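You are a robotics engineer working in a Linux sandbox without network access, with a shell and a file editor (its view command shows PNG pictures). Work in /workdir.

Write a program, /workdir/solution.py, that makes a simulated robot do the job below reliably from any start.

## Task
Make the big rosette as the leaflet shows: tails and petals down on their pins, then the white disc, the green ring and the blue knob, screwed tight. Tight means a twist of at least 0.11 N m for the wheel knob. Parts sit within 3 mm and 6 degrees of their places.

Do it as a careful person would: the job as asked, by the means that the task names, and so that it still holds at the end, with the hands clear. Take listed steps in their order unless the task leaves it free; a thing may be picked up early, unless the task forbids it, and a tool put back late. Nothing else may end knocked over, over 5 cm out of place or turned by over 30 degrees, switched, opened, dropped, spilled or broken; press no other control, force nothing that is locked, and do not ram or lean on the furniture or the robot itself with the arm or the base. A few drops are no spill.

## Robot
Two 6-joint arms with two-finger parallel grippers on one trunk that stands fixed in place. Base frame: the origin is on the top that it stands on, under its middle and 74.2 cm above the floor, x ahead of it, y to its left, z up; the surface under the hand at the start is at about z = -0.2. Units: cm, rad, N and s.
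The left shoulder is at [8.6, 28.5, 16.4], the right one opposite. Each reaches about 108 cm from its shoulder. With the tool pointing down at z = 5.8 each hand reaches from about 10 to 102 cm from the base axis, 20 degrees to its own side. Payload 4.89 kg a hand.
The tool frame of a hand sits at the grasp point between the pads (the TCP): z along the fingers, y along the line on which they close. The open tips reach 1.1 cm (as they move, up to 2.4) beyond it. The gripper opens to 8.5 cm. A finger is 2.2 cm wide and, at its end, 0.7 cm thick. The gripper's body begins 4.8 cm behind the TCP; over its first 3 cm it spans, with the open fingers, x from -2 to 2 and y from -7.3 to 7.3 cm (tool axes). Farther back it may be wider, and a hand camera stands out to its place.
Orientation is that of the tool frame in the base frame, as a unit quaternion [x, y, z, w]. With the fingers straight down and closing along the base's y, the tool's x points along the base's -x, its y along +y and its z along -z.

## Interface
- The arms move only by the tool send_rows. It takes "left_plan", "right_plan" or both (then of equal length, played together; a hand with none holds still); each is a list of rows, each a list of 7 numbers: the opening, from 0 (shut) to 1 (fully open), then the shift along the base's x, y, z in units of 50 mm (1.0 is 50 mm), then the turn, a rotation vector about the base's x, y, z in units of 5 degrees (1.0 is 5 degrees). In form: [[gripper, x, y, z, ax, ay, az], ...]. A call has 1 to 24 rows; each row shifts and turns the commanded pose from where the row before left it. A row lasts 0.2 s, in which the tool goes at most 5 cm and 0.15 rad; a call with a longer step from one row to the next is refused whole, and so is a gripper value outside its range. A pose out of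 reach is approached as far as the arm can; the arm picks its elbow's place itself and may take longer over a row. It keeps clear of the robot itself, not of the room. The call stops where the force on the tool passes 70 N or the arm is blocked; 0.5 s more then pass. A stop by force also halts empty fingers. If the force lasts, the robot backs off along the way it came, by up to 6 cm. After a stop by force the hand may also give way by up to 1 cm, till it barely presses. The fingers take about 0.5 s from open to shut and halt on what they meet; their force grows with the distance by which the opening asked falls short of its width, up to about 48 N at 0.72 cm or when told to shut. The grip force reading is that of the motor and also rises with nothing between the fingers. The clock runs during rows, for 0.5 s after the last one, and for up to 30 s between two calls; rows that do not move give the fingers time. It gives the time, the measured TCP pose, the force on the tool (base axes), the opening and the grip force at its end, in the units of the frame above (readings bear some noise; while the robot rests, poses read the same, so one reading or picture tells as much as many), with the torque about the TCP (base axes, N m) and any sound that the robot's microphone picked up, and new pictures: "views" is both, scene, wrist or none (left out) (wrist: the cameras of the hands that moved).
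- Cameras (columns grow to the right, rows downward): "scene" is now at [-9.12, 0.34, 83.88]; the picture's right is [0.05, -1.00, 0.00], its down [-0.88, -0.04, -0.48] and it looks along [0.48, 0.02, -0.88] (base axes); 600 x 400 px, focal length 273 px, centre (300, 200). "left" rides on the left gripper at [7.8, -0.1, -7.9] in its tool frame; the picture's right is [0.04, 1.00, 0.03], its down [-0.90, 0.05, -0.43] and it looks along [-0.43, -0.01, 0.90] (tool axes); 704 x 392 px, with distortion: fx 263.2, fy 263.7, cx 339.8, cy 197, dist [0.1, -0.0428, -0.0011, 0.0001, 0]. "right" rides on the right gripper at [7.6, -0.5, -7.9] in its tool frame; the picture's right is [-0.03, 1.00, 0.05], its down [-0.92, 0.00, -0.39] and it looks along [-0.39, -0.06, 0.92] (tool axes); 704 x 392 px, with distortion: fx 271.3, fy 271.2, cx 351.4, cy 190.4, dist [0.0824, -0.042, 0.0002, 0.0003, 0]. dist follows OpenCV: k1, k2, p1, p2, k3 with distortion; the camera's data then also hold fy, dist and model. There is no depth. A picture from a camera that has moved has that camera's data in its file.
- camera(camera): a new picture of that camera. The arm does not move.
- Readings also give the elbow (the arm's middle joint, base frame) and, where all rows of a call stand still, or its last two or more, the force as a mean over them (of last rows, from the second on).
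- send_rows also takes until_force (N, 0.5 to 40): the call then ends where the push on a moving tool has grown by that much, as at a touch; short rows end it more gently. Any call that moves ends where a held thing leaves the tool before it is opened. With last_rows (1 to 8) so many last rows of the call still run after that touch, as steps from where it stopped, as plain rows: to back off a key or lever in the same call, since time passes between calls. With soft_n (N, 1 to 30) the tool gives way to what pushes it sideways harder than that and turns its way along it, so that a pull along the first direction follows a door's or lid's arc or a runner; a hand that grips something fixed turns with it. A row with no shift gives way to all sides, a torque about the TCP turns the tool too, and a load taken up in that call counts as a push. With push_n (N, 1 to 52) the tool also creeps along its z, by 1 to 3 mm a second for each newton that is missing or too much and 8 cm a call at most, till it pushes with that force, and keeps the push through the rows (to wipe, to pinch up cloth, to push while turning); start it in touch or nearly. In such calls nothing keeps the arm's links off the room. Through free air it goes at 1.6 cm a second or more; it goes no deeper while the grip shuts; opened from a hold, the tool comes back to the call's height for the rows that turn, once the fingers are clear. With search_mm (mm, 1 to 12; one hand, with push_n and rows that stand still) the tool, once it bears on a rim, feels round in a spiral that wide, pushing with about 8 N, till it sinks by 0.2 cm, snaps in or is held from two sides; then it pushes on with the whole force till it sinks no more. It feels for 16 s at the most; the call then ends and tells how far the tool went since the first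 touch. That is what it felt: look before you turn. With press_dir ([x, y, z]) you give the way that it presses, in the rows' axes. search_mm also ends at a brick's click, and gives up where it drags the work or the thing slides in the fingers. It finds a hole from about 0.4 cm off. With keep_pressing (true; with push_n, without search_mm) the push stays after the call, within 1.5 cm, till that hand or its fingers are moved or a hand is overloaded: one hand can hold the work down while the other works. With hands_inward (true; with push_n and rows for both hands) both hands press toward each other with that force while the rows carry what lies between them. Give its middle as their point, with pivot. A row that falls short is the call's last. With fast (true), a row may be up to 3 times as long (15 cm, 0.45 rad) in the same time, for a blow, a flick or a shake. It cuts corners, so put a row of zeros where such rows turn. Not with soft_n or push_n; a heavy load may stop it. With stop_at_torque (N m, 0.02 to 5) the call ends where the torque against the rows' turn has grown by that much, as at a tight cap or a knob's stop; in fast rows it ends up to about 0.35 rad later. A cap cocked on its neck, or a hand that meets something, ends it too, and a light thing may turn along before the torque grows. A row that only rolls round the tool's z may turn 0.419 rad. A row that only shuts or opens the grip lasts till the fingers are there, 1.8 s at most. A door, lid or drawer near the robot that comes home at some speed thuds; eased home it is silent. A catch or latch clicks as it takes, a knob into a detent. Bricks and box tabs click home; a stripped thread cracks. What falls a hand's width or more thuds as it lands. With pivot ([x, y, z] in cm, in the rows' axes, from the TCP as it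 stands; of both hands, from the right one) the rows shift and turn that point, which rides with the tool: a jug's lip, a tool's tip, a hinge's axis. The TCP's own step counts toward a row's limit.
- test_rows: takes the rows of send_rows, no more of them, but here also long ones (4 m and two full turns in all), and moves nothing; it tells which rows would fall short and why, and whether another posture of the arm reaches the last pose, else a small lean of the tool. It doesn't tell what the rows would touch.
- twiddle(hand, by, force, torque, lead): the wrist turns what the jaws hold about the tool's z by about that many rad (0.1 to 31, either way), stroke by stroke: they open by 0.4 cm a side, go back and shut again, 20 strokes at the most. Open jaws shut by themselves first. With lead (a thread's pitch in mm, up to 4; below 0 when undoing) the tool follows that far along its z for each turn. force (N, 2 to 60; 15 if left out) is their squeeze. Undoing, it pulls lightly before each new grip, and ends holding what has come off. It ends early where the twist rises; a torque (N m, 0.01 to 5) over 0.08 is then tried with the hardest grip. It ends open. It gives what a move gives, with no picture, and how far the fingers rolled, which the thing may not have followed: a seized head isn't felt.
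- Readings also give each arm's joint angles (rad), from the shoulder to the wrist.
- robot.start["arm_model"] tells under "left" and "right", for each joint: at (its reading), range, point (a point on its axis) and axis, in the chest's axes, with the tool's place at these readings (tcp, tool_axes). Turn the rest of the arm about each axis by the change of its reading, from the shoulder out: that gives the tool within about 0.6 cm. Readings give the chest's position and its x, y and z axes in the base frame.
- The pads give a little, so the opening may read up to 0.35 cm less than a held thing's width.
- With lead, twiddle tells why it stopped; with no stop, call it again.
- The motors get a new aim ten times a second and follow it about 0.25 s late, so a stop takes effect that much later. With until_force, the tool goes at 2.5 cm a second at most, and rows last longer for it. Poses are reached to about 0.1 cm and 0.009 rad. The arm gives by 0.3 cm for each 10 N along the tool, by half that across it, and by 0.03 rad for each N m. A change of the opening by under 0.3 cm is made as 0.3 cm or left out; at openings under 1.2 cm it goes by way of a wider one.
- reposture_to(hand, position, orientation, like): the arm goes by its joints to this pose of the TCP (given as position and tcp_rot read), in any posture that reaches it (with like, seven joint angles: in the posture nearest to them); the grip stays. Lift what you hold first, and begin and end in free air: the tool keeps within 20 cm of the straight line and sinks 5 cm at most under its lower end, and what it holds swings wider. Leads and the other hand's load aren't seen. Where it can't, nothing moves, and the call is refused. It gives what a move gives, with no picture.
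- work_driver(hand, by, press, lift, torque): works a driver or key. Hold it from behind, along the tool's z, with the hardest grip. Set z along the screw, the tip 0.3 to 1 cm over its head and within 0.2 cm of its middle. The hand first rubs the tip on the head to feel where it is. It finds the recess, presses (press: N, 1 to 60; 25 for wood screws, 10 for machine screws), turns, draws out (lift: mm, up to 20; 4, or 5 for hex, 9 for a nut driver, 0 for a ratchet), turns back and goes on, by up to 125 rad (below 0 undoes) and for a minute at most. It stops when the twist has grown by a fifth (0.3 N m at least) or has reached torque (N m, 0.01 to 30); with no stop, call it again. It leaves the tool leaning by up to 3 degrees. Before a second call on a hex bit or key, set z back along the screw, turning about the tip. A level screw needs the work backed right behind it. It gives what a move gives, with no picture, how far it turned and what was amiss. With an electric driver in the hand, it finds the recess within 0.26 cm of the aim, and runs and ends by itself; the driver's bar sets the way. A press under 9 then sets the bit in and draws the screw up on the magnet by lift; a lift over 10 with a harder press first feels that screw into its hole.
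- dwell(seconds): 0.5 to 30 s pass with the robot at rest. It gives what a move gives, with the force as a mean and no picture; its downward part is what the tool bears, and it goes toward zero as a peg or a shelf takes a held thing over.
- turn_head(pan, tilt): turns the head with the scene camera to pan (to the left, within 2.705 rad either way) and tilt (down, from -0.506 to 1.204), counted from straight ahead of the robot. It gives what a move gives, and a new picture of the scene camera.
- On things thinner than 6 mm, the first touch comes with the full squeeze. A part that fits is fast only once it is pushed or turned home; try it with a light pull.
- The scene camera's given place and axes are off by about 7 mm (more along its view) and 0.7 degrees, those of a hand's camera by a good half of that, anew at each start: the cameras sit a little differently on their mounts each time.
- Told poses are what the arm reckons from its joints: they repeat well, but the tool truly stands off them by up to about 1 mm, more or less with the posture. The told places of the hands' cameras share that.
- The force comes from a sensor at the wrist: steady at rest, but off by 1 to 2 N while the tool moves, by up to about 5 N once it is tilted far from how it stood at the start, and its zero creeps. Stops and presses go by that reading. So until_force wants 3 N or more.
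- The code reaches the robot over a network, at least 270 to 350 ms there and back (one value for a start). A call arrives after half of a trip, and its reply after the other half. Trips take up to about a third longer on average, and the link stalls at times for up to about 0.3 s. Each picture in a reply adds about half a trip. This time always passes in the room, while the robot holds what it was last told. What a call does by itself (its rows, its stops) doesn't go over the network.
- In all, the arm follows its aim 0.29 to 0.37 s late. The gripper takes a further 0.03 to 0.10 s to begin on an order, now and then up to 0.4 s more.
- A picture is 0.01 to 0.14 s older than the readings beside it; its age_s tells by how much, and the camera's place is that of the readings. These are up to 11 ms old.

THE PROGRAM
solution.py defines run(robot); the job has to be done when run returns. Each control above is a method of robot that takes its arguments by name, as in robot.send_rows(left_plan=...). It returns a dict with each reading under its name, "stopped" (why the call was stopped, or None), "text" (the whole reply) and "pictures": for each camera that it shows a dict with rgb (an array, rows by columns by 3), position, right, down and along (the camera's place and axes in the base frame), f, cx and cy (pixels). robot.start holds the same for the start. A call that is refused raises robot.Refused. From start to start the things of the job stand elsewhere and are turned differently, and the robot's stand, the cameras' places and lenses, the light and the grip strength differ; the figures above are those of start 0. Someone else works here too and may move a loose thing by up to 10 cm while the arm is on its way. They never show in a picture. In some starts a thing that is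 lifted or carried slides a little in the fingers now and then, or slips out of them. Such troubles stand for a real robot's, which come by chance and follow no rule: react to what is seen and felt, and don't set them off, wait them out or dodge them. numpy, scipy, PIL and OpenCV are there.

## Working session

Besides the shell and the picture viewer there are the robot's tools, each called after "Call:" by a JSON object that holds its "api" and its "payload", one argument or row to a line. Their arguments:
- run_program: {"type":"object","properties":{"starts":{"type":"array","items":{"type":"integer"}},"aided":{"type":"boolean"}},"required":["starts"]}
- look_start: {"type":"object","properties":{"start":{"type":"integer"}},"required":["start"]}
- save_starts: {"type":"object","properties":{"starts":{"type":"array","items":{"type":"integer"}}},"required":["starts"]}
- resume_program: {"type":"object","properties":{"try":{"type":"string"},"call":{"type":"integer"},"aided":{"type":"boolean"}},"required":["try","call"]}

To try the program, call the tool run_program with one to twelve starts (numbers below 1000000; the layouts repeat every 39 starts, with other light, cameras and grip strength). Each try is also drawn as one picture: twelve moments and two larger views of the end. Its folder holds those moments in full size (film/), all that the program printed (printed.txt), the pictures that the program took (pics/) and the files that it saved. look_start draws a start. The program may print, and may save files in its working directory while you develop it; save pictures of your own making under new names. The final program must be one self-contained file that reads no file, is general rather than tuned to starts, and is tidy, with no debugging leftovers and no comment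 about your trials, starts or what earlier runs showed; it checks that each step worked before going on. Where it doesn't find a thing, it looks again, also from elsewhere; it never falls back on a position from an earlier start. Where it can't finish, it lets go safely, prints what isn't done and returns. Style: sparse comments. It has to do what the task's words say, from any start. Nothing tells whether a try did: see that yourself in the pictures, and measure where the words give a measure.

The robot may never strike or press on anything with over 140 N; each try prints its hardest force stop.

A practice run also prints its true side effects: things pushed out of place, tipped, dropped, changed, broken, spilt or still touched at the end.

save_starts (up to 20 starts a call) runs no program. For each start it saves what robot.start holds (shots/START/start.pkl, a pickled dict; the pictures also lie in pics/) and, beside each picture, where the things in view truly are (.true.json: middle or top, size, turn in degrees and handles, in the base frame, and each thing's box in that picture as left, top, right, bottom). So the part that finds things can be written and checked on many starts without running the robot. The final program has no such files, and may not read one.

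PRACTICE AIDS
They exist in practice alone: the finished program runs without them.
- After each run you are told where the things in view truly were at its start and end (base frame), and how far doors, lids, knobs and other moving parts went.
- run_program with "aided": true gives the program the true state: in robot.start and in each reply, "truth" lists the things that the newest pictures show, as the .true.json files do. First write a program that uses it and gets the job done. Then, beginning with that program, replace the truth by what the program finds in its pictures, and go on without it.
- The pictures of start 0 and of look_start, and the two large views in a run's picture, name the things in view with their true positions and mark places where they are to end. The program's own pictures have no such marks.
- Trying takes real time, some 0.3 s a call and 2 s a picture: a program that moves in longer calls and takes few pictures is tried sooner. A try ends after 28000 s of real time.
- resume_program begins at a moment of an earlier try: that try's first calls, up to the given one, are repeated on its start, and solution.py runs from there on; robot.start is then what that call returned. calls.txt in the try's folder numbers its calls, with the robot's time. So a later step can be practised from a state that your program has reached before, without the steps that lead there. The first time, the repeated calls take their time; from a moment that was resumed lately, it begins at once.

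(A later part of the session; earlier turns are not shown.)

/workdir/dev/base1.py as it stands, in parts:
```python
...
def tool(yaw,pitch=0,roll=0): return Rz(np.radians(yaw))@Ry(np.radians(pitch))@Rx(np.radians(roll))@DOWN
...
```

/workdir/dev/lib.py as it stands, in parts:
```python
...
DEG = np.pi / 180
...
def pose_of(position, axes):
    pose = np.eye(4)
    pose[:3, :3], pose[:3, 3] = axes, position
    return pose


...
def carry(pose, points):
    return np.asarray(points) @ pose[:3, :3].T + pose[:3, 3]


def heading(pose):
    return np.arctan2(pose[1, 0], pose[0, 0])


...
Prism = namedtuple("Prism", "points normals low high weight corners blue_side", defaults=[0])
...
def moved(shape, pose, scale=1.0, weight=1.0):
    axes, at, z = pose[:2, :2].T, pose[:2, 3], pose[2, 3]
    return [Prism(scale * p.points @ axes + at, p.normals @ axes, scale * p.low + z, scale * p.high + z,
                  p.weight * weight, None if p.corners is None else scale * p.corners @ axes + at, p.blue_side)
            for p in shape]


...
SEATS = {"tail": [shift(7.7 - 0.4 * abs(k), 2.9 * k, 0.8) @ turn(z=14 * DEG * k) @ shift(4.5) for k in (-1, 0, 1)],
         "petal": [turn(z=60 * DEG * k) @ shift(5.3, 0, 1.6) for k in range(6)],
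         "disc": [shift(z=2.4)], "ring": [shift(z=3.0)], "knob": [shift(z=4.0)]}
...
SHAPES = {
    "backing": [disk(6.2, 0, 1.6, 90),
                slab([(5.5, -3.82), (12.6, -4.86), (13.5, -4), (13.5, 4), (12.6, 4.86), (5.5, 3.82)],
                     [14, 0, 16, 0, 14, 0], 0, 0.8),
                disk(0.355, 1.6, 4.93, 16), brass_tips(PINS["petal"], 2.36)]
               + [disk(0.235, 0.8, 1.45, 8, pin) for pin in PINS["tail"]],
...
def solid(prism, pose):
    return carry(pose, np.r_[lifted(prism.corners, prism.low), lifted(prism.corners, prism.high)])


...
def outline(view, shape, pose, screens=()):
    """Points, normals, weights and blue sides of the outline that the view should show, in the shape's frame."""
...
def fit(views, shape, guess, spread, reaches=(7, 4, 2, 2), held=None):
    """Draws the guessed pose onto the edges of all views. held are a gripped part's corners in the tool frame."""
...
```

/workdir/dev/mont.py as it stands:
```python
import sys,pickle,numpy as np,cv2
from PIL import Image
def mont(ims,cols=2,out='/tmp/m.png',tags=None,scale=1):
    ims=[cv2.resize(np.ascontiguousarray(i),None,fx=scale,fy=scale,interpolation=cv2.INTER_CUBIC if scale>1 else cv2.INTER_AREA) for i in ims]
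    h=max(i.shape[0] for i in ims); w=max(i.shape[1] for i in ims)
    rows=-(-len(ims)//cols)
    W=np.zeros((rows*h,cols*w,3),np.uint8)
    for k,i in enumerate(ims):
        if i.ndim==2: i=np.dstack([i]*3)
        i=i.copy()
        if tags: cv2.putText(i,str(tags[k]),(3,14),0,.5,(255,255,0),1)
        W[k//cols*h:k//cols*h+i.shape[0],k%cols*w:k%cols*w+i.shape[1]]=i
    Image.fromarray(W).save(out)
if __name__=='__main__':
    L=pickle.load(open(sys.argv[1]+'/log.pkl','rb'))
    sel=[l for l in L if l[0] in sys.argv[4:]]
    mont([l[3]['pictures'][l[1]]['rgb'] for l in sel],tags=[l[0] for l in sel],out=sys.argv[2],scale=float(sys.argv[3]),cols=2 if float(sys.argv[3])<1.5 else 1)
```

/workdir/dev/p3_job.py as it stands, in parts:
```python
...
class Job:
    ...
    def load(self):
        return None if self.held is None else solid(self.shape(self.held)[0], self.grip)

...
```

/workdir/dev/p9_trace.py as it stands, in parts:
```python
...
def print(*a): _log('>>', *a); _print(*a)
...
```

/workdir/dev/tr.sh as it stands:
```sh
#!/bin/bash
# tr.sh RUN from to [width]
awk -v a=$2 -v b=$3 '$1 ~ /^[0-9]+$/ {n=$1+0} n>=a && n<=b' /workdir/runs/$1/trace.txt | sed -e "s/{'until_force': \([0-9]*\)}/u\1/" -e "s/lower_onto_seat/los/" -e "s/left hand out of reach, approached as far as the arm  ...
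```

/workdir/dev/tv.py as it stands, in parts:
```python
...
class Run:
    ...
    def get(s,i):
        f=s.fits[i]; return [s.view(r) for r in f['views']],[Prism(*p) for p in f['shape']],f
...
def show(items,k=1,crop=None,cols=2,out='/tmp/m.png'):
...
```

```bash
cd /workdir && dev/tr.sh 024_start3 188 250 150 | grep -v -E "every row|free_hand|guesses|settle" | sed 's/build_layer.//'; dev/tr.sh 024_start5 150 162 150 | grep -E "inspect/locate|WIDE|INSPECT|find/locate"| sed 's/build_layer.//'; python3 - <<'E'
import sys; sys.path.insert(0,'dev')
from tv import *
a=Run('024_start3')
ids=[k[0] for k in a.files if 188<k[0]<250]; print(sorted(ids))
E
```

```text
190 t443 find/look_over/look r  p [35.04,7.96,14.02] w 1.99 F [-0.4,-0.3,0.9] M [0.03,-0.04,0.02] 
   fit 496 find/locate [190] share 1.00 at [30.09,7.89,0.68] yaw 164.3 tilt 3.0 d [-0.02,0.01,0.07] [0.0,-0.0,0.1]
   fit 497 find/track_backing [190] share 0.76 at [33.91,11.13,-0.87] yaw -173.7 tilt 0.0 d [0.0,-0.05,-0.02] [-0.0,0.0,0.2]
193 t450 pick r  p [28.82,8.73,10.96] w 5.28 F [0.3,-0.3,0.4] M [0.06,0.08,0.01] 
194 t453 pick/look r u10 p [29.09,8.46,6.7] w 5.28 F [0.0,-0.1,0.5] M [0.01,0.03,0.0] 
   fit 510 pick/locate [190,194] share 0.97 at [30.08,7.88,0.64] yaw 164.1 tilt 3.0 d [0.0,0.01,-0.04] [0.0,0.0,-0.2]
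196 t455 pick/take r u10 p [29.21,8.36,4.9] w 5.28 F [0.3,0.2,0.6] M [-0.01,0.07,0.01] 
197 t458 pick/take/feel r u4 p [29.33,8.34,3.48] w 5.28 F [0.8,-0.4,1.5] M [0.09,0.12,0.02] {STOP row 10 (rig'}
!! SETBACK something is in the way of the fingers
200 t469 find/look_over/look r  p [35.06,7.88,13.94] w 5.28 F [0.0,0.2,0.4] M [-0.04,0.02,0.0] 
   fit 550 find/locate [200] share 1.00 at [30.09,7.88,0.68] yaw 164.4 tilt 3.0 d [-0.02,0.01,0.08] [0.0,-0.0,-0.3]
   fit 551 find/track_backing [200] share 0.77 at [33.91,11.12,-0.88] yaw -173.7 tilt 0.0 d [0.0,0.0,-0.01] [-0.0,0.0,0.0]
203 t476 pick r  p [32.78,7.66,10.82] w 5.28 F [-0.6,0.9,-2.0] M [-0.12,0.0,0.04] 
204 t479 pick/look r u10 p [31.26,7.83,6.55] w 5.28 F [-0.5,0.6,-1.0] M [-0.09,-0.04,0.01] 
   fit 564 pick/locate [200,204] share 0.87 at [30.09,7.88,0.65] yaw 164.5 tilt 3.0 d [-0.0,-0.0,-0.03] [-0.0,0.0,0.1]
206 t481 pick/take r u10 p [30.74,8.01,4.91] w 5.28 F [-1.0,0.7,-1.2] M [-0.1,-0.09,0.02] 
209 t487 pick/take/feel r u4 p [30.4,8.0,3.79] w 5.28 F [-0.7,0.7,-0.8] M [-0.1,-0.11,0.0] {STOP row 10 (rig'}
!! SETBACK something is in the way of the fingers
212 t497 find/look_over/look r  p [35.05,7.92,14.02] w 5.28 F [0.3,0.1,0.8] M [-0.03,0.05,0.0] 
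   fit 605 find/locate [212] share 0.98 at [30.08,7.95,0.65] yaw 165.1 tilt 0.9 d [-0.04,-0.06,-0.01] [0.0,-0.0,0.6]
   fit 606 find/track_backing [212] share 0.82 at [33.9,11.15,-0.88] yaw -173.7 tilt 0.0 d [-0.0,-0.03,-0.0] [-0.0,0.0,-0.0]
215 t505 drag_clear r  p [26.85,8.77,10.66] w 0.0 F [1.7,-1.4,1.9] M [0.22,0.37,0.06] 
216 t508 drag_clear r u10 p [29.22,8.14,5.09] w 0.0 F [1.0,-1.2,2.0] M [0.18,0.28,0.08] 
217 t511 drag_clear/feel r u4 p [29.18,8.15,4.05] w 0.0 F [0.9,-0.9,2.8] M [0.17,0.31,0.07] {STOP row 8 (righ'}
218 t515 drag_clear r {'push_n': 4,'press_dir': [0,0,-1]} p [30.19,5.87,4.05] w 0.0 F [1.1,-0.9,1.7] M [0.14,0.29,0.04] 
219 t516 drag_clear r  p [28.15,6.37,8.94] w 0.0 F [1.3,-1.1,2.0] M [0.19,0.32,0.03] 
!! SETBACK the petal is hemmed in
224 t531 find/look_over/look r  p [35.53,7.0,14.0] w 1.99 F [0.2,-0.1,0.8] M [0.02,0.04,-0.02] 
   fit 656 find/locate [224] share 0.97 at [30.6,6.97,0.69] yaw 165.3 tilt 2.4 d [-0.01,0.01,0.08] [0.0,0.0,0.0]
   fit 657 find/track_backing [224] share 0.78 at [34.39,10.37,-0.89] yaw -172.9 tilt 0.0 d [-0.4,0.83,-0.0] [-0.0,-0.0,0.9]
227 t538 pick r  p [30.37,7.44,10.99] w 5.28 F [0.5,0.2,0.4] M [-0.03,0.08,-0.02] 
228 t541 pick/look r u10 p [30.17,7.3,6.58] w 5.28 F [0.1,0.4,0.3] M [-0.06,0.02,-0.01] 
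   fit 670 pick/locate [224,228] share 0.90 at [30.61,6.97,0.63] yaw 165.3 tilt 2.4 d [-0.01,-0.01,-0.07] [0.0,0.0,0.1]
230 t544 pick/take r u10 p [30.11,7.18,4.8] w 5.28 F [0.2,0.3,0.3] M [-0.05,0.02,-0.01] 
233 t549 pick/take/feel r u4 p [30.08,7.23,3.51] w 5.28 F [0.3,0.2,1.1] M [-0.03,0.04,0.0] {STOP row 9 (righ'}
!! SETBACK something is in the way of the fingers
235 t557 use r  p [37.69,-33.14,20.58] w 5.28 F [0.3,0.1,0.2] M [-0.03,0.07,-0.03] 
236 t560 use r  p [44.03,-54.05,19.07] w 5.28 F [0.1,0.1,0.3] M [-0.01,0.04,-0.02] 
238 t567 find/look_over/look l  p [35.69,6.96,14.04] w 2.93 F [0.3,-0.4,0.4] M [0.06,0.03,0.01] 
   fit 707 find/locate [238] share 0.98 at [30.61,6.94,0.74] yaw 165.4 tilt 0.4 d [-0.01,0.02,0.12] [0.0,-0.0,-0.5]
   fit 708 find/track_backing [238] share 0.76 at [34.41,10.33,-0.87] yaw -173.0 tilt 0.0 d [-0.01,0.04,0.01] [-0.0,0.0,-0.2]
241 t575 pick l  p [26.82,7.93,10.92] w 5.33 F [1.2,0.9,-0.8] M [-0.15,0.12,-0.07] 
242 t576 pick l  p [26.82,7.93,10.92] w 5.33 F [1.3,0.9,-0.9] M [-0.14,0.14,-0.07] 
243 t579 pick/look l u10 p [28.2,7.6,6.63] w 5.33 F [0.4,0.0,0.0] M [-0.02,0.06,-0.03] 
   fit 721 pick/locate [238,243] share 0.92 at [30.63,6.96,0.7] yaw 165.5 tilt 0.4 d [-0.01,-0.02,-0.04] [0.0,-0.0,0.2]
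245 t582 pick/take l u10 p [28.77,7.41,4.96] w 5.33 F [0.7,0.4,-0.6] M [-0.09,0.07,-0.02] 
247 t586 pick/take/feel l u4 p [29.33,7.37,3.28] w 5.33 F [0.5,0.4,0.4] M [0.05,0.08,0.0] 
248 t588 pick/take/grip l  p [29.39,7.29,3.97] w 0.0 F [-1.4,2.6,18.9] M [-0.01,0.16,-0.05] 
!! SETBACK the fingers have missed
   WIDE 289 share 0.92 at [27.88,2.7,0.58] d [0.01,-0.05,0.06] [-0.4,1.4,-0.3]
   fit 313 inspect/locate [155] share 1.00 at [26.64,6.3,0.53] yaw -169.2 tilt 0.0 d [0.0,0.0,0.02] [0.0,-0.0,-0.3]
   fit 314 inspect/locate [155] share 0.98 at [26.4,10.14,0.73] yaw 177.1 tilt 0.0 d [0.0,0.05,0.22] [0.0,-0.0,-0.0]
   fit 315 inspect/locate [155] share 0.70 at [27.91,2.66,0.51] yaw -155.3 tilt 0.0 d [-0.02,-0.02,-0.0] [-0.0,-0.0,-0.5]
   WIDE 322 share 0.85 at [27.93,2.66,0.54] d [-0.04,-0.01,0.03] [5.5,-4.6,-0.7]
INSPECT Step(colour='green',kind='tail',seat=2) 0.8484848484848485
   fit 353 find/locate [157] share 0.93 at [27.95,2.73,0.49] yaw -155.1 tilt 3.4 d [-0.03,-0.01,0.03] [0.0,-0.0,0.1]
   fit 380 inspect/locate [158] share 1.00 at [26.69,6.31,0.55] yaw -169.2 tilt 0.0 d [0.01,-0.0,0.06] [0.0,-0.0,-0.4]
   fit 381 inspect/locate [158] share 1.00 at [26.46,10.13,0.76] yaw 177.2 tilt 0.0 d [0.0,0.06,0.26] [0.0,-0.0,0.0]
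   fit 382 inspect/locate [158] share 0.70 at [27.95,2.66,0.49] yaw -155.3 tilt 0.0 d [-0.01,-0.03,-0.0] [0.0,-0.0,-0.5]
   WIDE 383 share 0.88 at [28.0,2.67,0.36] d [-0.05,-0.02,-0.14] [-4.0,-4.3,-1.7]
INSPECT Step(colour='green',kind='tail',seat=2) 0.8814814814814814
   fit 428 find/locate [160] share 0.94 at [27.94,2.71,0.57] yaw -155.3 tilt 2.9 d [-0.03,0.01,-0.02] [0.0,0.0,0.0]
   fit 455 inspect/locate [161] share 1.00 at [26.68,6.32,0.57] yaw -169.2 tilt 0.0 d [0.02,-0.0,0.07] [0.0,-0.0,-0.3]
   fit 456 inspect/locate [161] share 1.00 at [26.45,10.15,0.76] yaw 177.2 tilt 0.0 d [0.0,0.05,0.27] [0.0,-0.0,0.0]
   fit 457 inspect/locate [161] share 0.72 at [27.95,2.67,0.5] yaw -155.4 tilt 0.0 d [-0.01,-0.02,0.01] [-0.0,-0.0,-0.6]
   WIDE 464 share 0.85 at [27.98,2.66,0.47] d [-0.03,-0.0,-0.02] [5.3,-4.4,-0.4]
INSPECT Step(colour='green',kind='tail',seat=2) 0.8484848484848485
[189, 190, 194, 199, 200, 204, 211, 212, 221, 223, 224, 228, 237, 238, 243]
```

```bash
cd /workdir && python3 dev/tv.py 024_start3 3 480 496 510; grep -E "^(34[0-9]|36[2-4]) " runs/024_start1/trace.txt | sed 's/build_layer.//;s/, /,/g' | cut -c1-220; python3 - <<'E'
import pickle
T=pickle.load(open('/workdir/runs/024_start1/trace.pkl','rb')); last=None
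for i,c in enumerate(T['calls']):
    if c[2] and c[2].get('pictures'):
        for t in c[2].get('truth') or []:
            if t['name']=='rosette parts tray' and (t['centre'],t['yaw'])!=last: last=(t['centre'],t['yaw']); print(i,last)
E
```

```text
340 t792 pick/take/feel r {'until_force': 4} p [45.69,-27.02,2.84] w 5.4 F [1.0,1.4,0.3] M [-0.21,0.15,0.0] 
341 t794 pick/take/grip r  p [45.7,-27.02,2.83] w 4.47 F [0.5,1.1,0.3] M [-0.17,0.08,-0.01] 
342 t798 pick/look r {'until_force': 10} p [45.71,-26.99,7.86] w 4.47 F [0.9,0.7,-0.6] M [-0.1,0.14,-0.01] 
343 t802 lower_onto_seat/line_up/look r  p [35.86,1.72,7.96] w 4.47 F [1.0,0.6,-0.5] M [-0.09,0.16,0.0] 
344 t805 lower_onto_seat/line_up/look r {'until_force': 10} p [35.75,1.75,5.86] w 4.47 F [0.6,1.2,1.6] M [-0.15,0.17,-0.01] {'stopped': 'stopped in row 3 (righ'}
345 t807 free_hand r {'until_force': 10} p [35.79,1.73,8.01] w 4.47 F [0.8,1.0,-0.5] M [-0.15,0.14,-0.02] 
346 free_hand/set_down/can_go every row is in reach
347 t812 free_hand/set_down r  p [32.68,-9.56,3.88] w 4.47 F [1.0,1.2,0.2] M [-0.16,0.17,0.01] 
348 t817 free_hand/set_down/feel r {'until_force': 4} p [32.7,-9.54,1.57] w 4.47 F [0.8,0.7,0.7] M [-0.08,0.13,0.0] {'stopped': 'stopped in row 18 (rig'}
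349 t819 set_down/let_go/grip r  p [32.71,-9.54,1.57] w 5.21 F [0.6,0.4,0.4] M [-0.06,0.1,-0.01] 
362 t850 pick/look r {'until_force': 10} p [32.72,-9.52,8.04] w 4.47 F [0.7,0.6,-0.6] M [-0.09,0.12,-0.01] 
363 t854 lower_onto_seat/line_up/look r  p [35.74,1.76,7.88] w 4.47 F [1.0,0.4,-0.3] M [-0.05,0.14,0.0] 
364 t858 lower_onto_seat/line_up/look r {'until_force': 10} p [35.74,1.84,5.84] w 4.47 F [0.5,0.7,0.1] M [-0.1,0.12,-0.02] {'stopped': 'stopped in row 3 (righ'}
0 ([37.2, 30.5, 0.1], -95.0)
521 ([39.0, 28.9, 0.1], -103.0)
```

View /tmp/m.png

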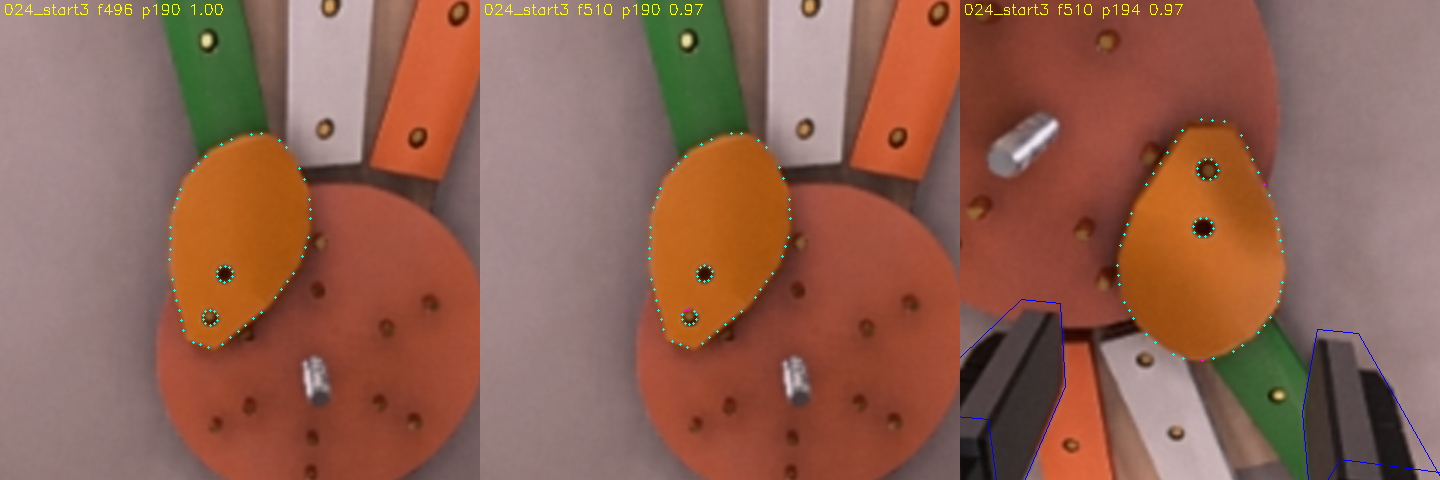

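```bash
cd /workdir && dev/tr.sh 024_start1 318 336 150 | grep -v -E "every row|free_hand|settle" | sed 's/build_layer.//';  dev/tr.sh 024_start1 508 520 150 | grep -v -E "every row|free_hand|settle" | sed 's/build_layer.//'; python3 - <<'E'
import sys; sys.path.insert(0,'dev')
from tv import *
a=Run('024_start1')
ids=sorted(k[0] for k in a.files); x=[i for i in ids if 322<i<336]; y=[i for i in ids if 505<i<519]; print(x,y)
show([(a,f'p{i}') for i in (x[1],343,y[-2],y[-1])],1,None,2)
E
```

```text
318 t741 pick/look r u10 p [36.58,-36.68,7.93] w 4.47 F [0.8,0.7,-0.7] M [-0.11,0.12,-0.03] 
   fit 728 pick/check_grip [318] share 0.97 at [36.67,-35.98,5.62] yaw -94.4 tilt 0.1 d [-0.04,0.03,-0.0] [0.0,-0.0,-0.6]
319 t746 los/line_up/look r  p [35.84,-0.58,7.91] w 4.47 F [0.9,0.5,-0.6] M [-0.07,0.11,0.0] 
320 t747 los/line_up/look r  p [35.85,-0.6,7.91] w 5.0 F [1.0,0.5,-0.5] M [-0.07,0.13,0.0] 
321 t749 line_up/look/grip r  p [35.85,-0.6,7.91] w 0.0 F [1.0,0.5,-0.2] M [-0.08,0.13,0.0] 
DROP petal [([30.8,-0.5,1.2],-89.0,0),([35.5,-1.9,1.7],-51.0,90)]
326 t759 guesses/look_over/look r  p [40.19,-0.2,19.02] w 1.99 F [1.2,0.8,-0.5] M [-0.13,0.19,-0.01] 
327 t762 find/look_over/look r  p [39.19,3.25,14.02] w 1.99 F [1.1,0.5,0.4] M [-0.05,0.17,-0.01] 
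   fit 758 find/locate [327] share 0.49 at [34.02,3.04,1.26] yaw 80.8 tilt 4.0 d [-0.22,0.2,-0.14] [0.0,-0.0,-6.0]
   WIDE 765 share 0.59 at [33.78,3.12,2.25] d [-0.11,0.39,0.86] [13.6,-9.6,-1.0]
328 t764 find/look_over/look r  p [40.26,0.67,13.96] w 1.99 F [0.3,0.6,0.0] M [-0.1,0.07,0.0] 
   fit 771 find/locate [328] share 0.37 at [35.0,0.74,1.78] yaw 111.4 tilt 0.6 d [0.04,0.19,-0.39] [0.0,0.0,4.2]
   WIDE 776 share 0.54 at [35.13,1.26,0.22] d [0.49,-0.1,-1.94] [-0.2,-1.7,-1.5]
329 t766 find/look_over/look r  p [34.08,6.69,13.99] w 1.99 F [1.2,0.7,-0.2] M [-0.09,0.2,0.0] 
   fit 784 find/locate [329] share 0.16 at [29.5,6.63,1.94] yaw -135.8 tilt 4.0 d [-0.22,0.19,-0.91] [-0.0,0.0,2.1]
   WIDE 786 share 0.48 at [28.63,7.1,4.37] d [-0.0,-0.62,1.57] [-2.4,3.8,-3.3]
330 t769 guesses/look_over/look r  p [40.32,5.72,18.98] w 1.99 F [0.6,0.8,-0.5] M [-0.12,0.1,-0.01] 
331 t772 find/look_over/look r  p [39.99,0.72,14.03] w 1.99 F [1.2,0.9,-0.3] M [-0.14,0.19,0.0] 
   fit 822 find/locate [331] share 0.40 at [35.06,0.7,0.56] yaw 118.3 tilt 1.8 d [0.01,-0.06,0.47] [0.0,-0.0,-6.7]
   WIDE 834 share 0.66 at [33.92,0.83,1.2] d [0.78,0.79,1.09] [-83.9,0.7,4.9]
332 t775 guesses/lookouts/look r  p [32.97,5.94,31.99] w 1.99 F [1.6,0.9,-0.5] M [-0.14,0.24,-0.01] 
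333 t780 find/look_over/look r  p [51.0,-26.79,14.01] w 1.99 F [1.0,0.5,0.1] M [-0.08,0.16,-0.01] 
   fit 865 find/locate [333] share 1.00 at [45.77,-26.29,0.25] yaw -94.1 tilt 0.0 d [-0.49,-0.2,0.21] [0.0,-0.0,0.7]
336 t784 pick r  p [45.7,-26.92,10.53] w 5.4 F [1.0,1.2,0.1] M [-0.17,0.15,-0.01] 
509 t1215 guesses/look_over/look r  p [35.53,9.65,19.0] w 1.99 F [0.6,0.5,-0.5] M [-0.1,0.1,-0.02] 
510 t1217 find/look_over/look r  p [35.56,8.49,13.96] w 1.99 F [1.1,0.5,-0.2] M [-0.1,0.17,-0.02] 
   fit 1325 find/locate [510] share 0.40 at [30.48,8.39,0.58] yaw -163.2 tilt 1.1 d [0.13,0.05,0.92] [-0.0,0.0,0.4]
   WIDE 1336 share 0.64 at [30.06,8.12,2.62] d [0.57,0.17,2.96] [-4.8,-17.5,4.8]
511 t1220 find/look_over/look r  p [32.29,14.92,14.07] w 1.99 F [1.3,0.3,-0.2] M [-0.05,0.2,-0.01] 
   fit 1338 find/locate [511] share 0.95 at [27.32,14.92,-0.99] yaw -12.4 tilt 0.8 d [0.04,0.01,-0.02] [0.0,0.0,1.4]
   fit 1339 find/track_backing [511] share 0.89 at [30.69,4.6,-0.69] yaw -148.3 tilt 0.0 d [0.04,0.05,0.0] [-0.0,-0.0,-0.2]
514 t1223 pick r  p [27.89,14.67,9.34] w 5.4 F [1.5,0.5,0.4] M [-0.07,0.24,0.01] 
515 t1226 pick/look r u10 p [27.9,14.67,4.77] w 5.4 F [1.6,0.3,0.0] M [-0.05,0.25,0.02] 
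   fit 1340 pick/locate [511,515] share 0.94 at [27.34,14.93,-0.8] yaw -12.4 tilt 0.8 d [0.01,0.01,0.18] [-0.0,0.0,0.1]
517 t1228 pick/take r u10 p [28.01,14.73,3.32] w 5.4 F [1.6,0.5,-0.5] M [-0.1,0.25,0.02] 
518 t1231 pick/take/feel r u4 p [28.04,14.8,1.76] w 5.4 F [1.2,0.3,0.6] M [-0.08,0.17,0.01] {STOP row 10 (rig'}
519 t1238 pick/take/grip r  p [28.06,14.76,1.89] w 4.87 F [1.9,1.3,2.8] M [-0.17,0.26,-0.25] 
!! SETBACK the fingers have missed
[324, 326, 327, 328, 329, 330, 331, 332, 333] [507, 509, 510, 511, 515]
```

View /tmp/m.png

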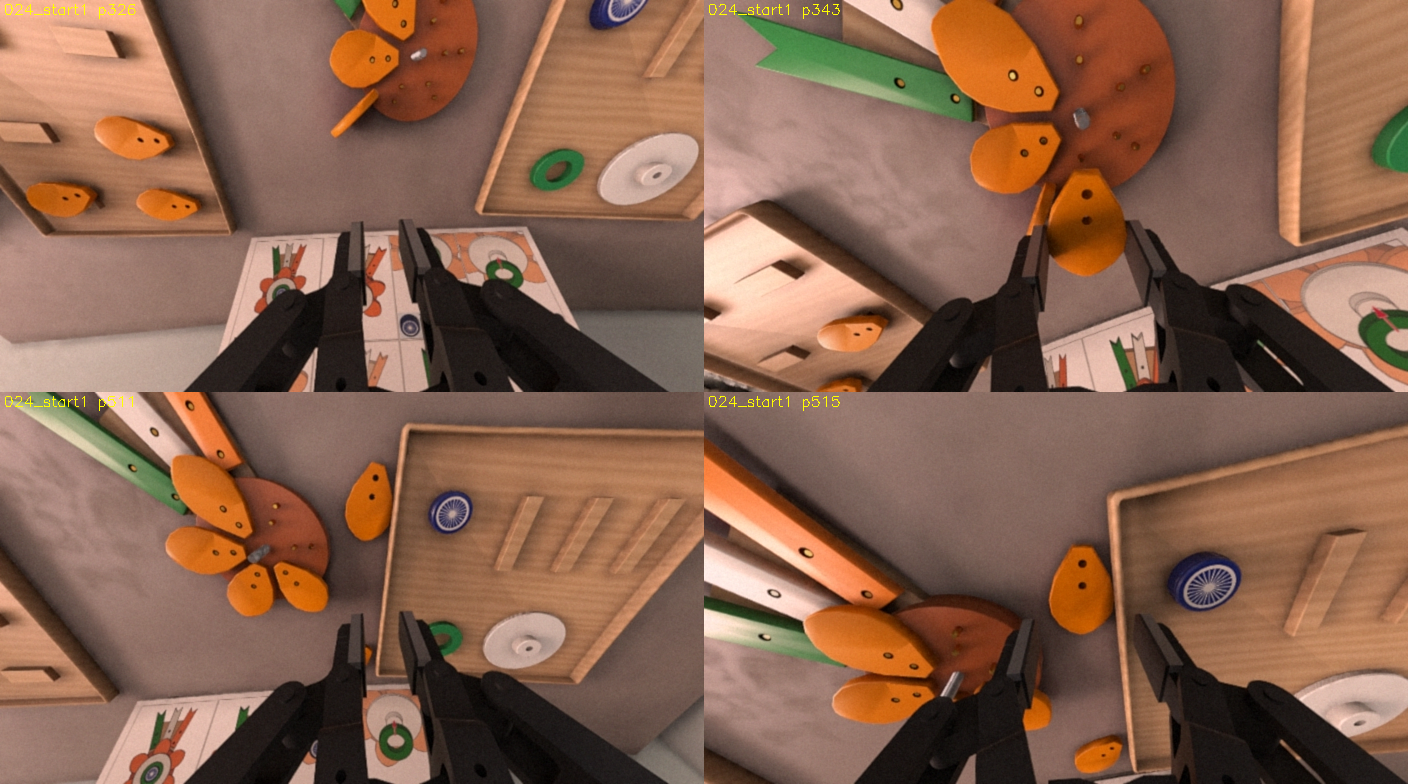

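```bash
cd /workdir && nproc && cat > dev/t11.py <<'E'
from tv import *
from multiprocessing import Pool
def one(name):
    R=Run(name); out=[]
    for i,f in enumerate(R.fits):
        if f.get('chosen') and 'track_backing' in f['who'] and f['share']>0.5 and ('find' in f['who'] or 'inspect' in f['who'] or 'line_up' in f['who']):
            (v,),sh,f=R.get(i); size=sh[0].high/1.6; B=f['pose']; h=f['kw'].get('held')
            if v.tool[2,3]<7: continue
            scr=[] if h is None else [carry(v.tool,h)]
            if 'find' in f['who']:
                g=[g for g in R.fits[:i] if g.get('chosen')][-1]; scr=[solid(Prism(*g['shape'][0]),g['pose'])]
            for kind in ('tail','petal'):
                for k,s in enumerate(SEATS[kind]):
                    seat=B@pose_of(size*s[:3,3],s[:3,:3]); shape=moved(SHAPES[kind],np.eye(4),size)
                    screens=scr+[solid(p,B) for p in sh if p.corners is not None and p.low>size*s[2,3]+0.5]
                    d=min([norm(np.array(t['centre'])-seat[:3,3]-(0,0,.38)) for t in v.truth if t['name'].endswith(kind)],default=9)
                    n=len(outline(v,shape,seat,screens)[0])
                    w=copy.copy(v); w.screens=v.screens+screens
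                    r=fit([w],shape,seat,(0.1,0.1,0.02,0,0,0.04),(4,2,2))
                    off=inv(seat)@r.pose
                    out.append((name,i,f['who'].split('/')[-2],kind,k,d,n,r.share,norm(off[:2,3]),abs(heading(off))/DEG))
    return out
if __name__=='__main__':
    with Pool(4) as p: res=sum(p.map(one,['024_start1','024_start3','024_start5','024_start8','022_start4','019_start2','019_start6']),[])
    pickle.dump(res,open('/tmp/insp.pkl','wb'))
    for who in ('find','inspect','line_up'):
      for kind in ('tail','petal'):
        for lab,cond in (('on',lambda d:d<0.45),('off',lambda d:d>0.8)):
            s=np.array([r[7] for r in res if r[2]==who and r[3]==kind and cond(r[5]) and r[6]>=30])
            if len(s): print(who,kind,lab,len(s),np.percentile(s,[0,1,5,50,95,99,100]).round(2))
E
cd dev && time python3 t11.py
```

```text
2
find tail on 134 [0.52 0.62 0.82 0.98 1.   1.   1.  ]
find tail off 17 [0.24 0.26 0.33 0.42 0.61 0.82 0.87]
find petal on 106 [0.76 0.78 0.84 0.94 1.   1.   1.  ]
find petal off 242 [0.   0.12 0.17 0.36 0.51 0.57 0.65]
inspect tail on 38 [0.6  0.62 0.68 1.   1.   1.   1.  ]
inspect petal on 24 [0.75 0.76 0.79 0.96 0.98 1.   1.  ]
inspect petal off 42 [0.16 0.18 0.23 0.38 0.47 0.52 0.55]
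line_up tail on 123 [0.72 0.78 0.84 0.98 1.   1.   1.  ]
line_up tail off 23 [0.21 0.22 0.28 0.41 0.48 0.48 0.48]
line_up petal on 146 [0.65 0.67 0.76 0.96 1.   1.   1.  ]
line_up petal off 182 [0.11 0.14 0.17 0.34 0.5  0.57 0.6 ]
real	0m15.727s
user	0m26.878s
sys	0m0.945s
```

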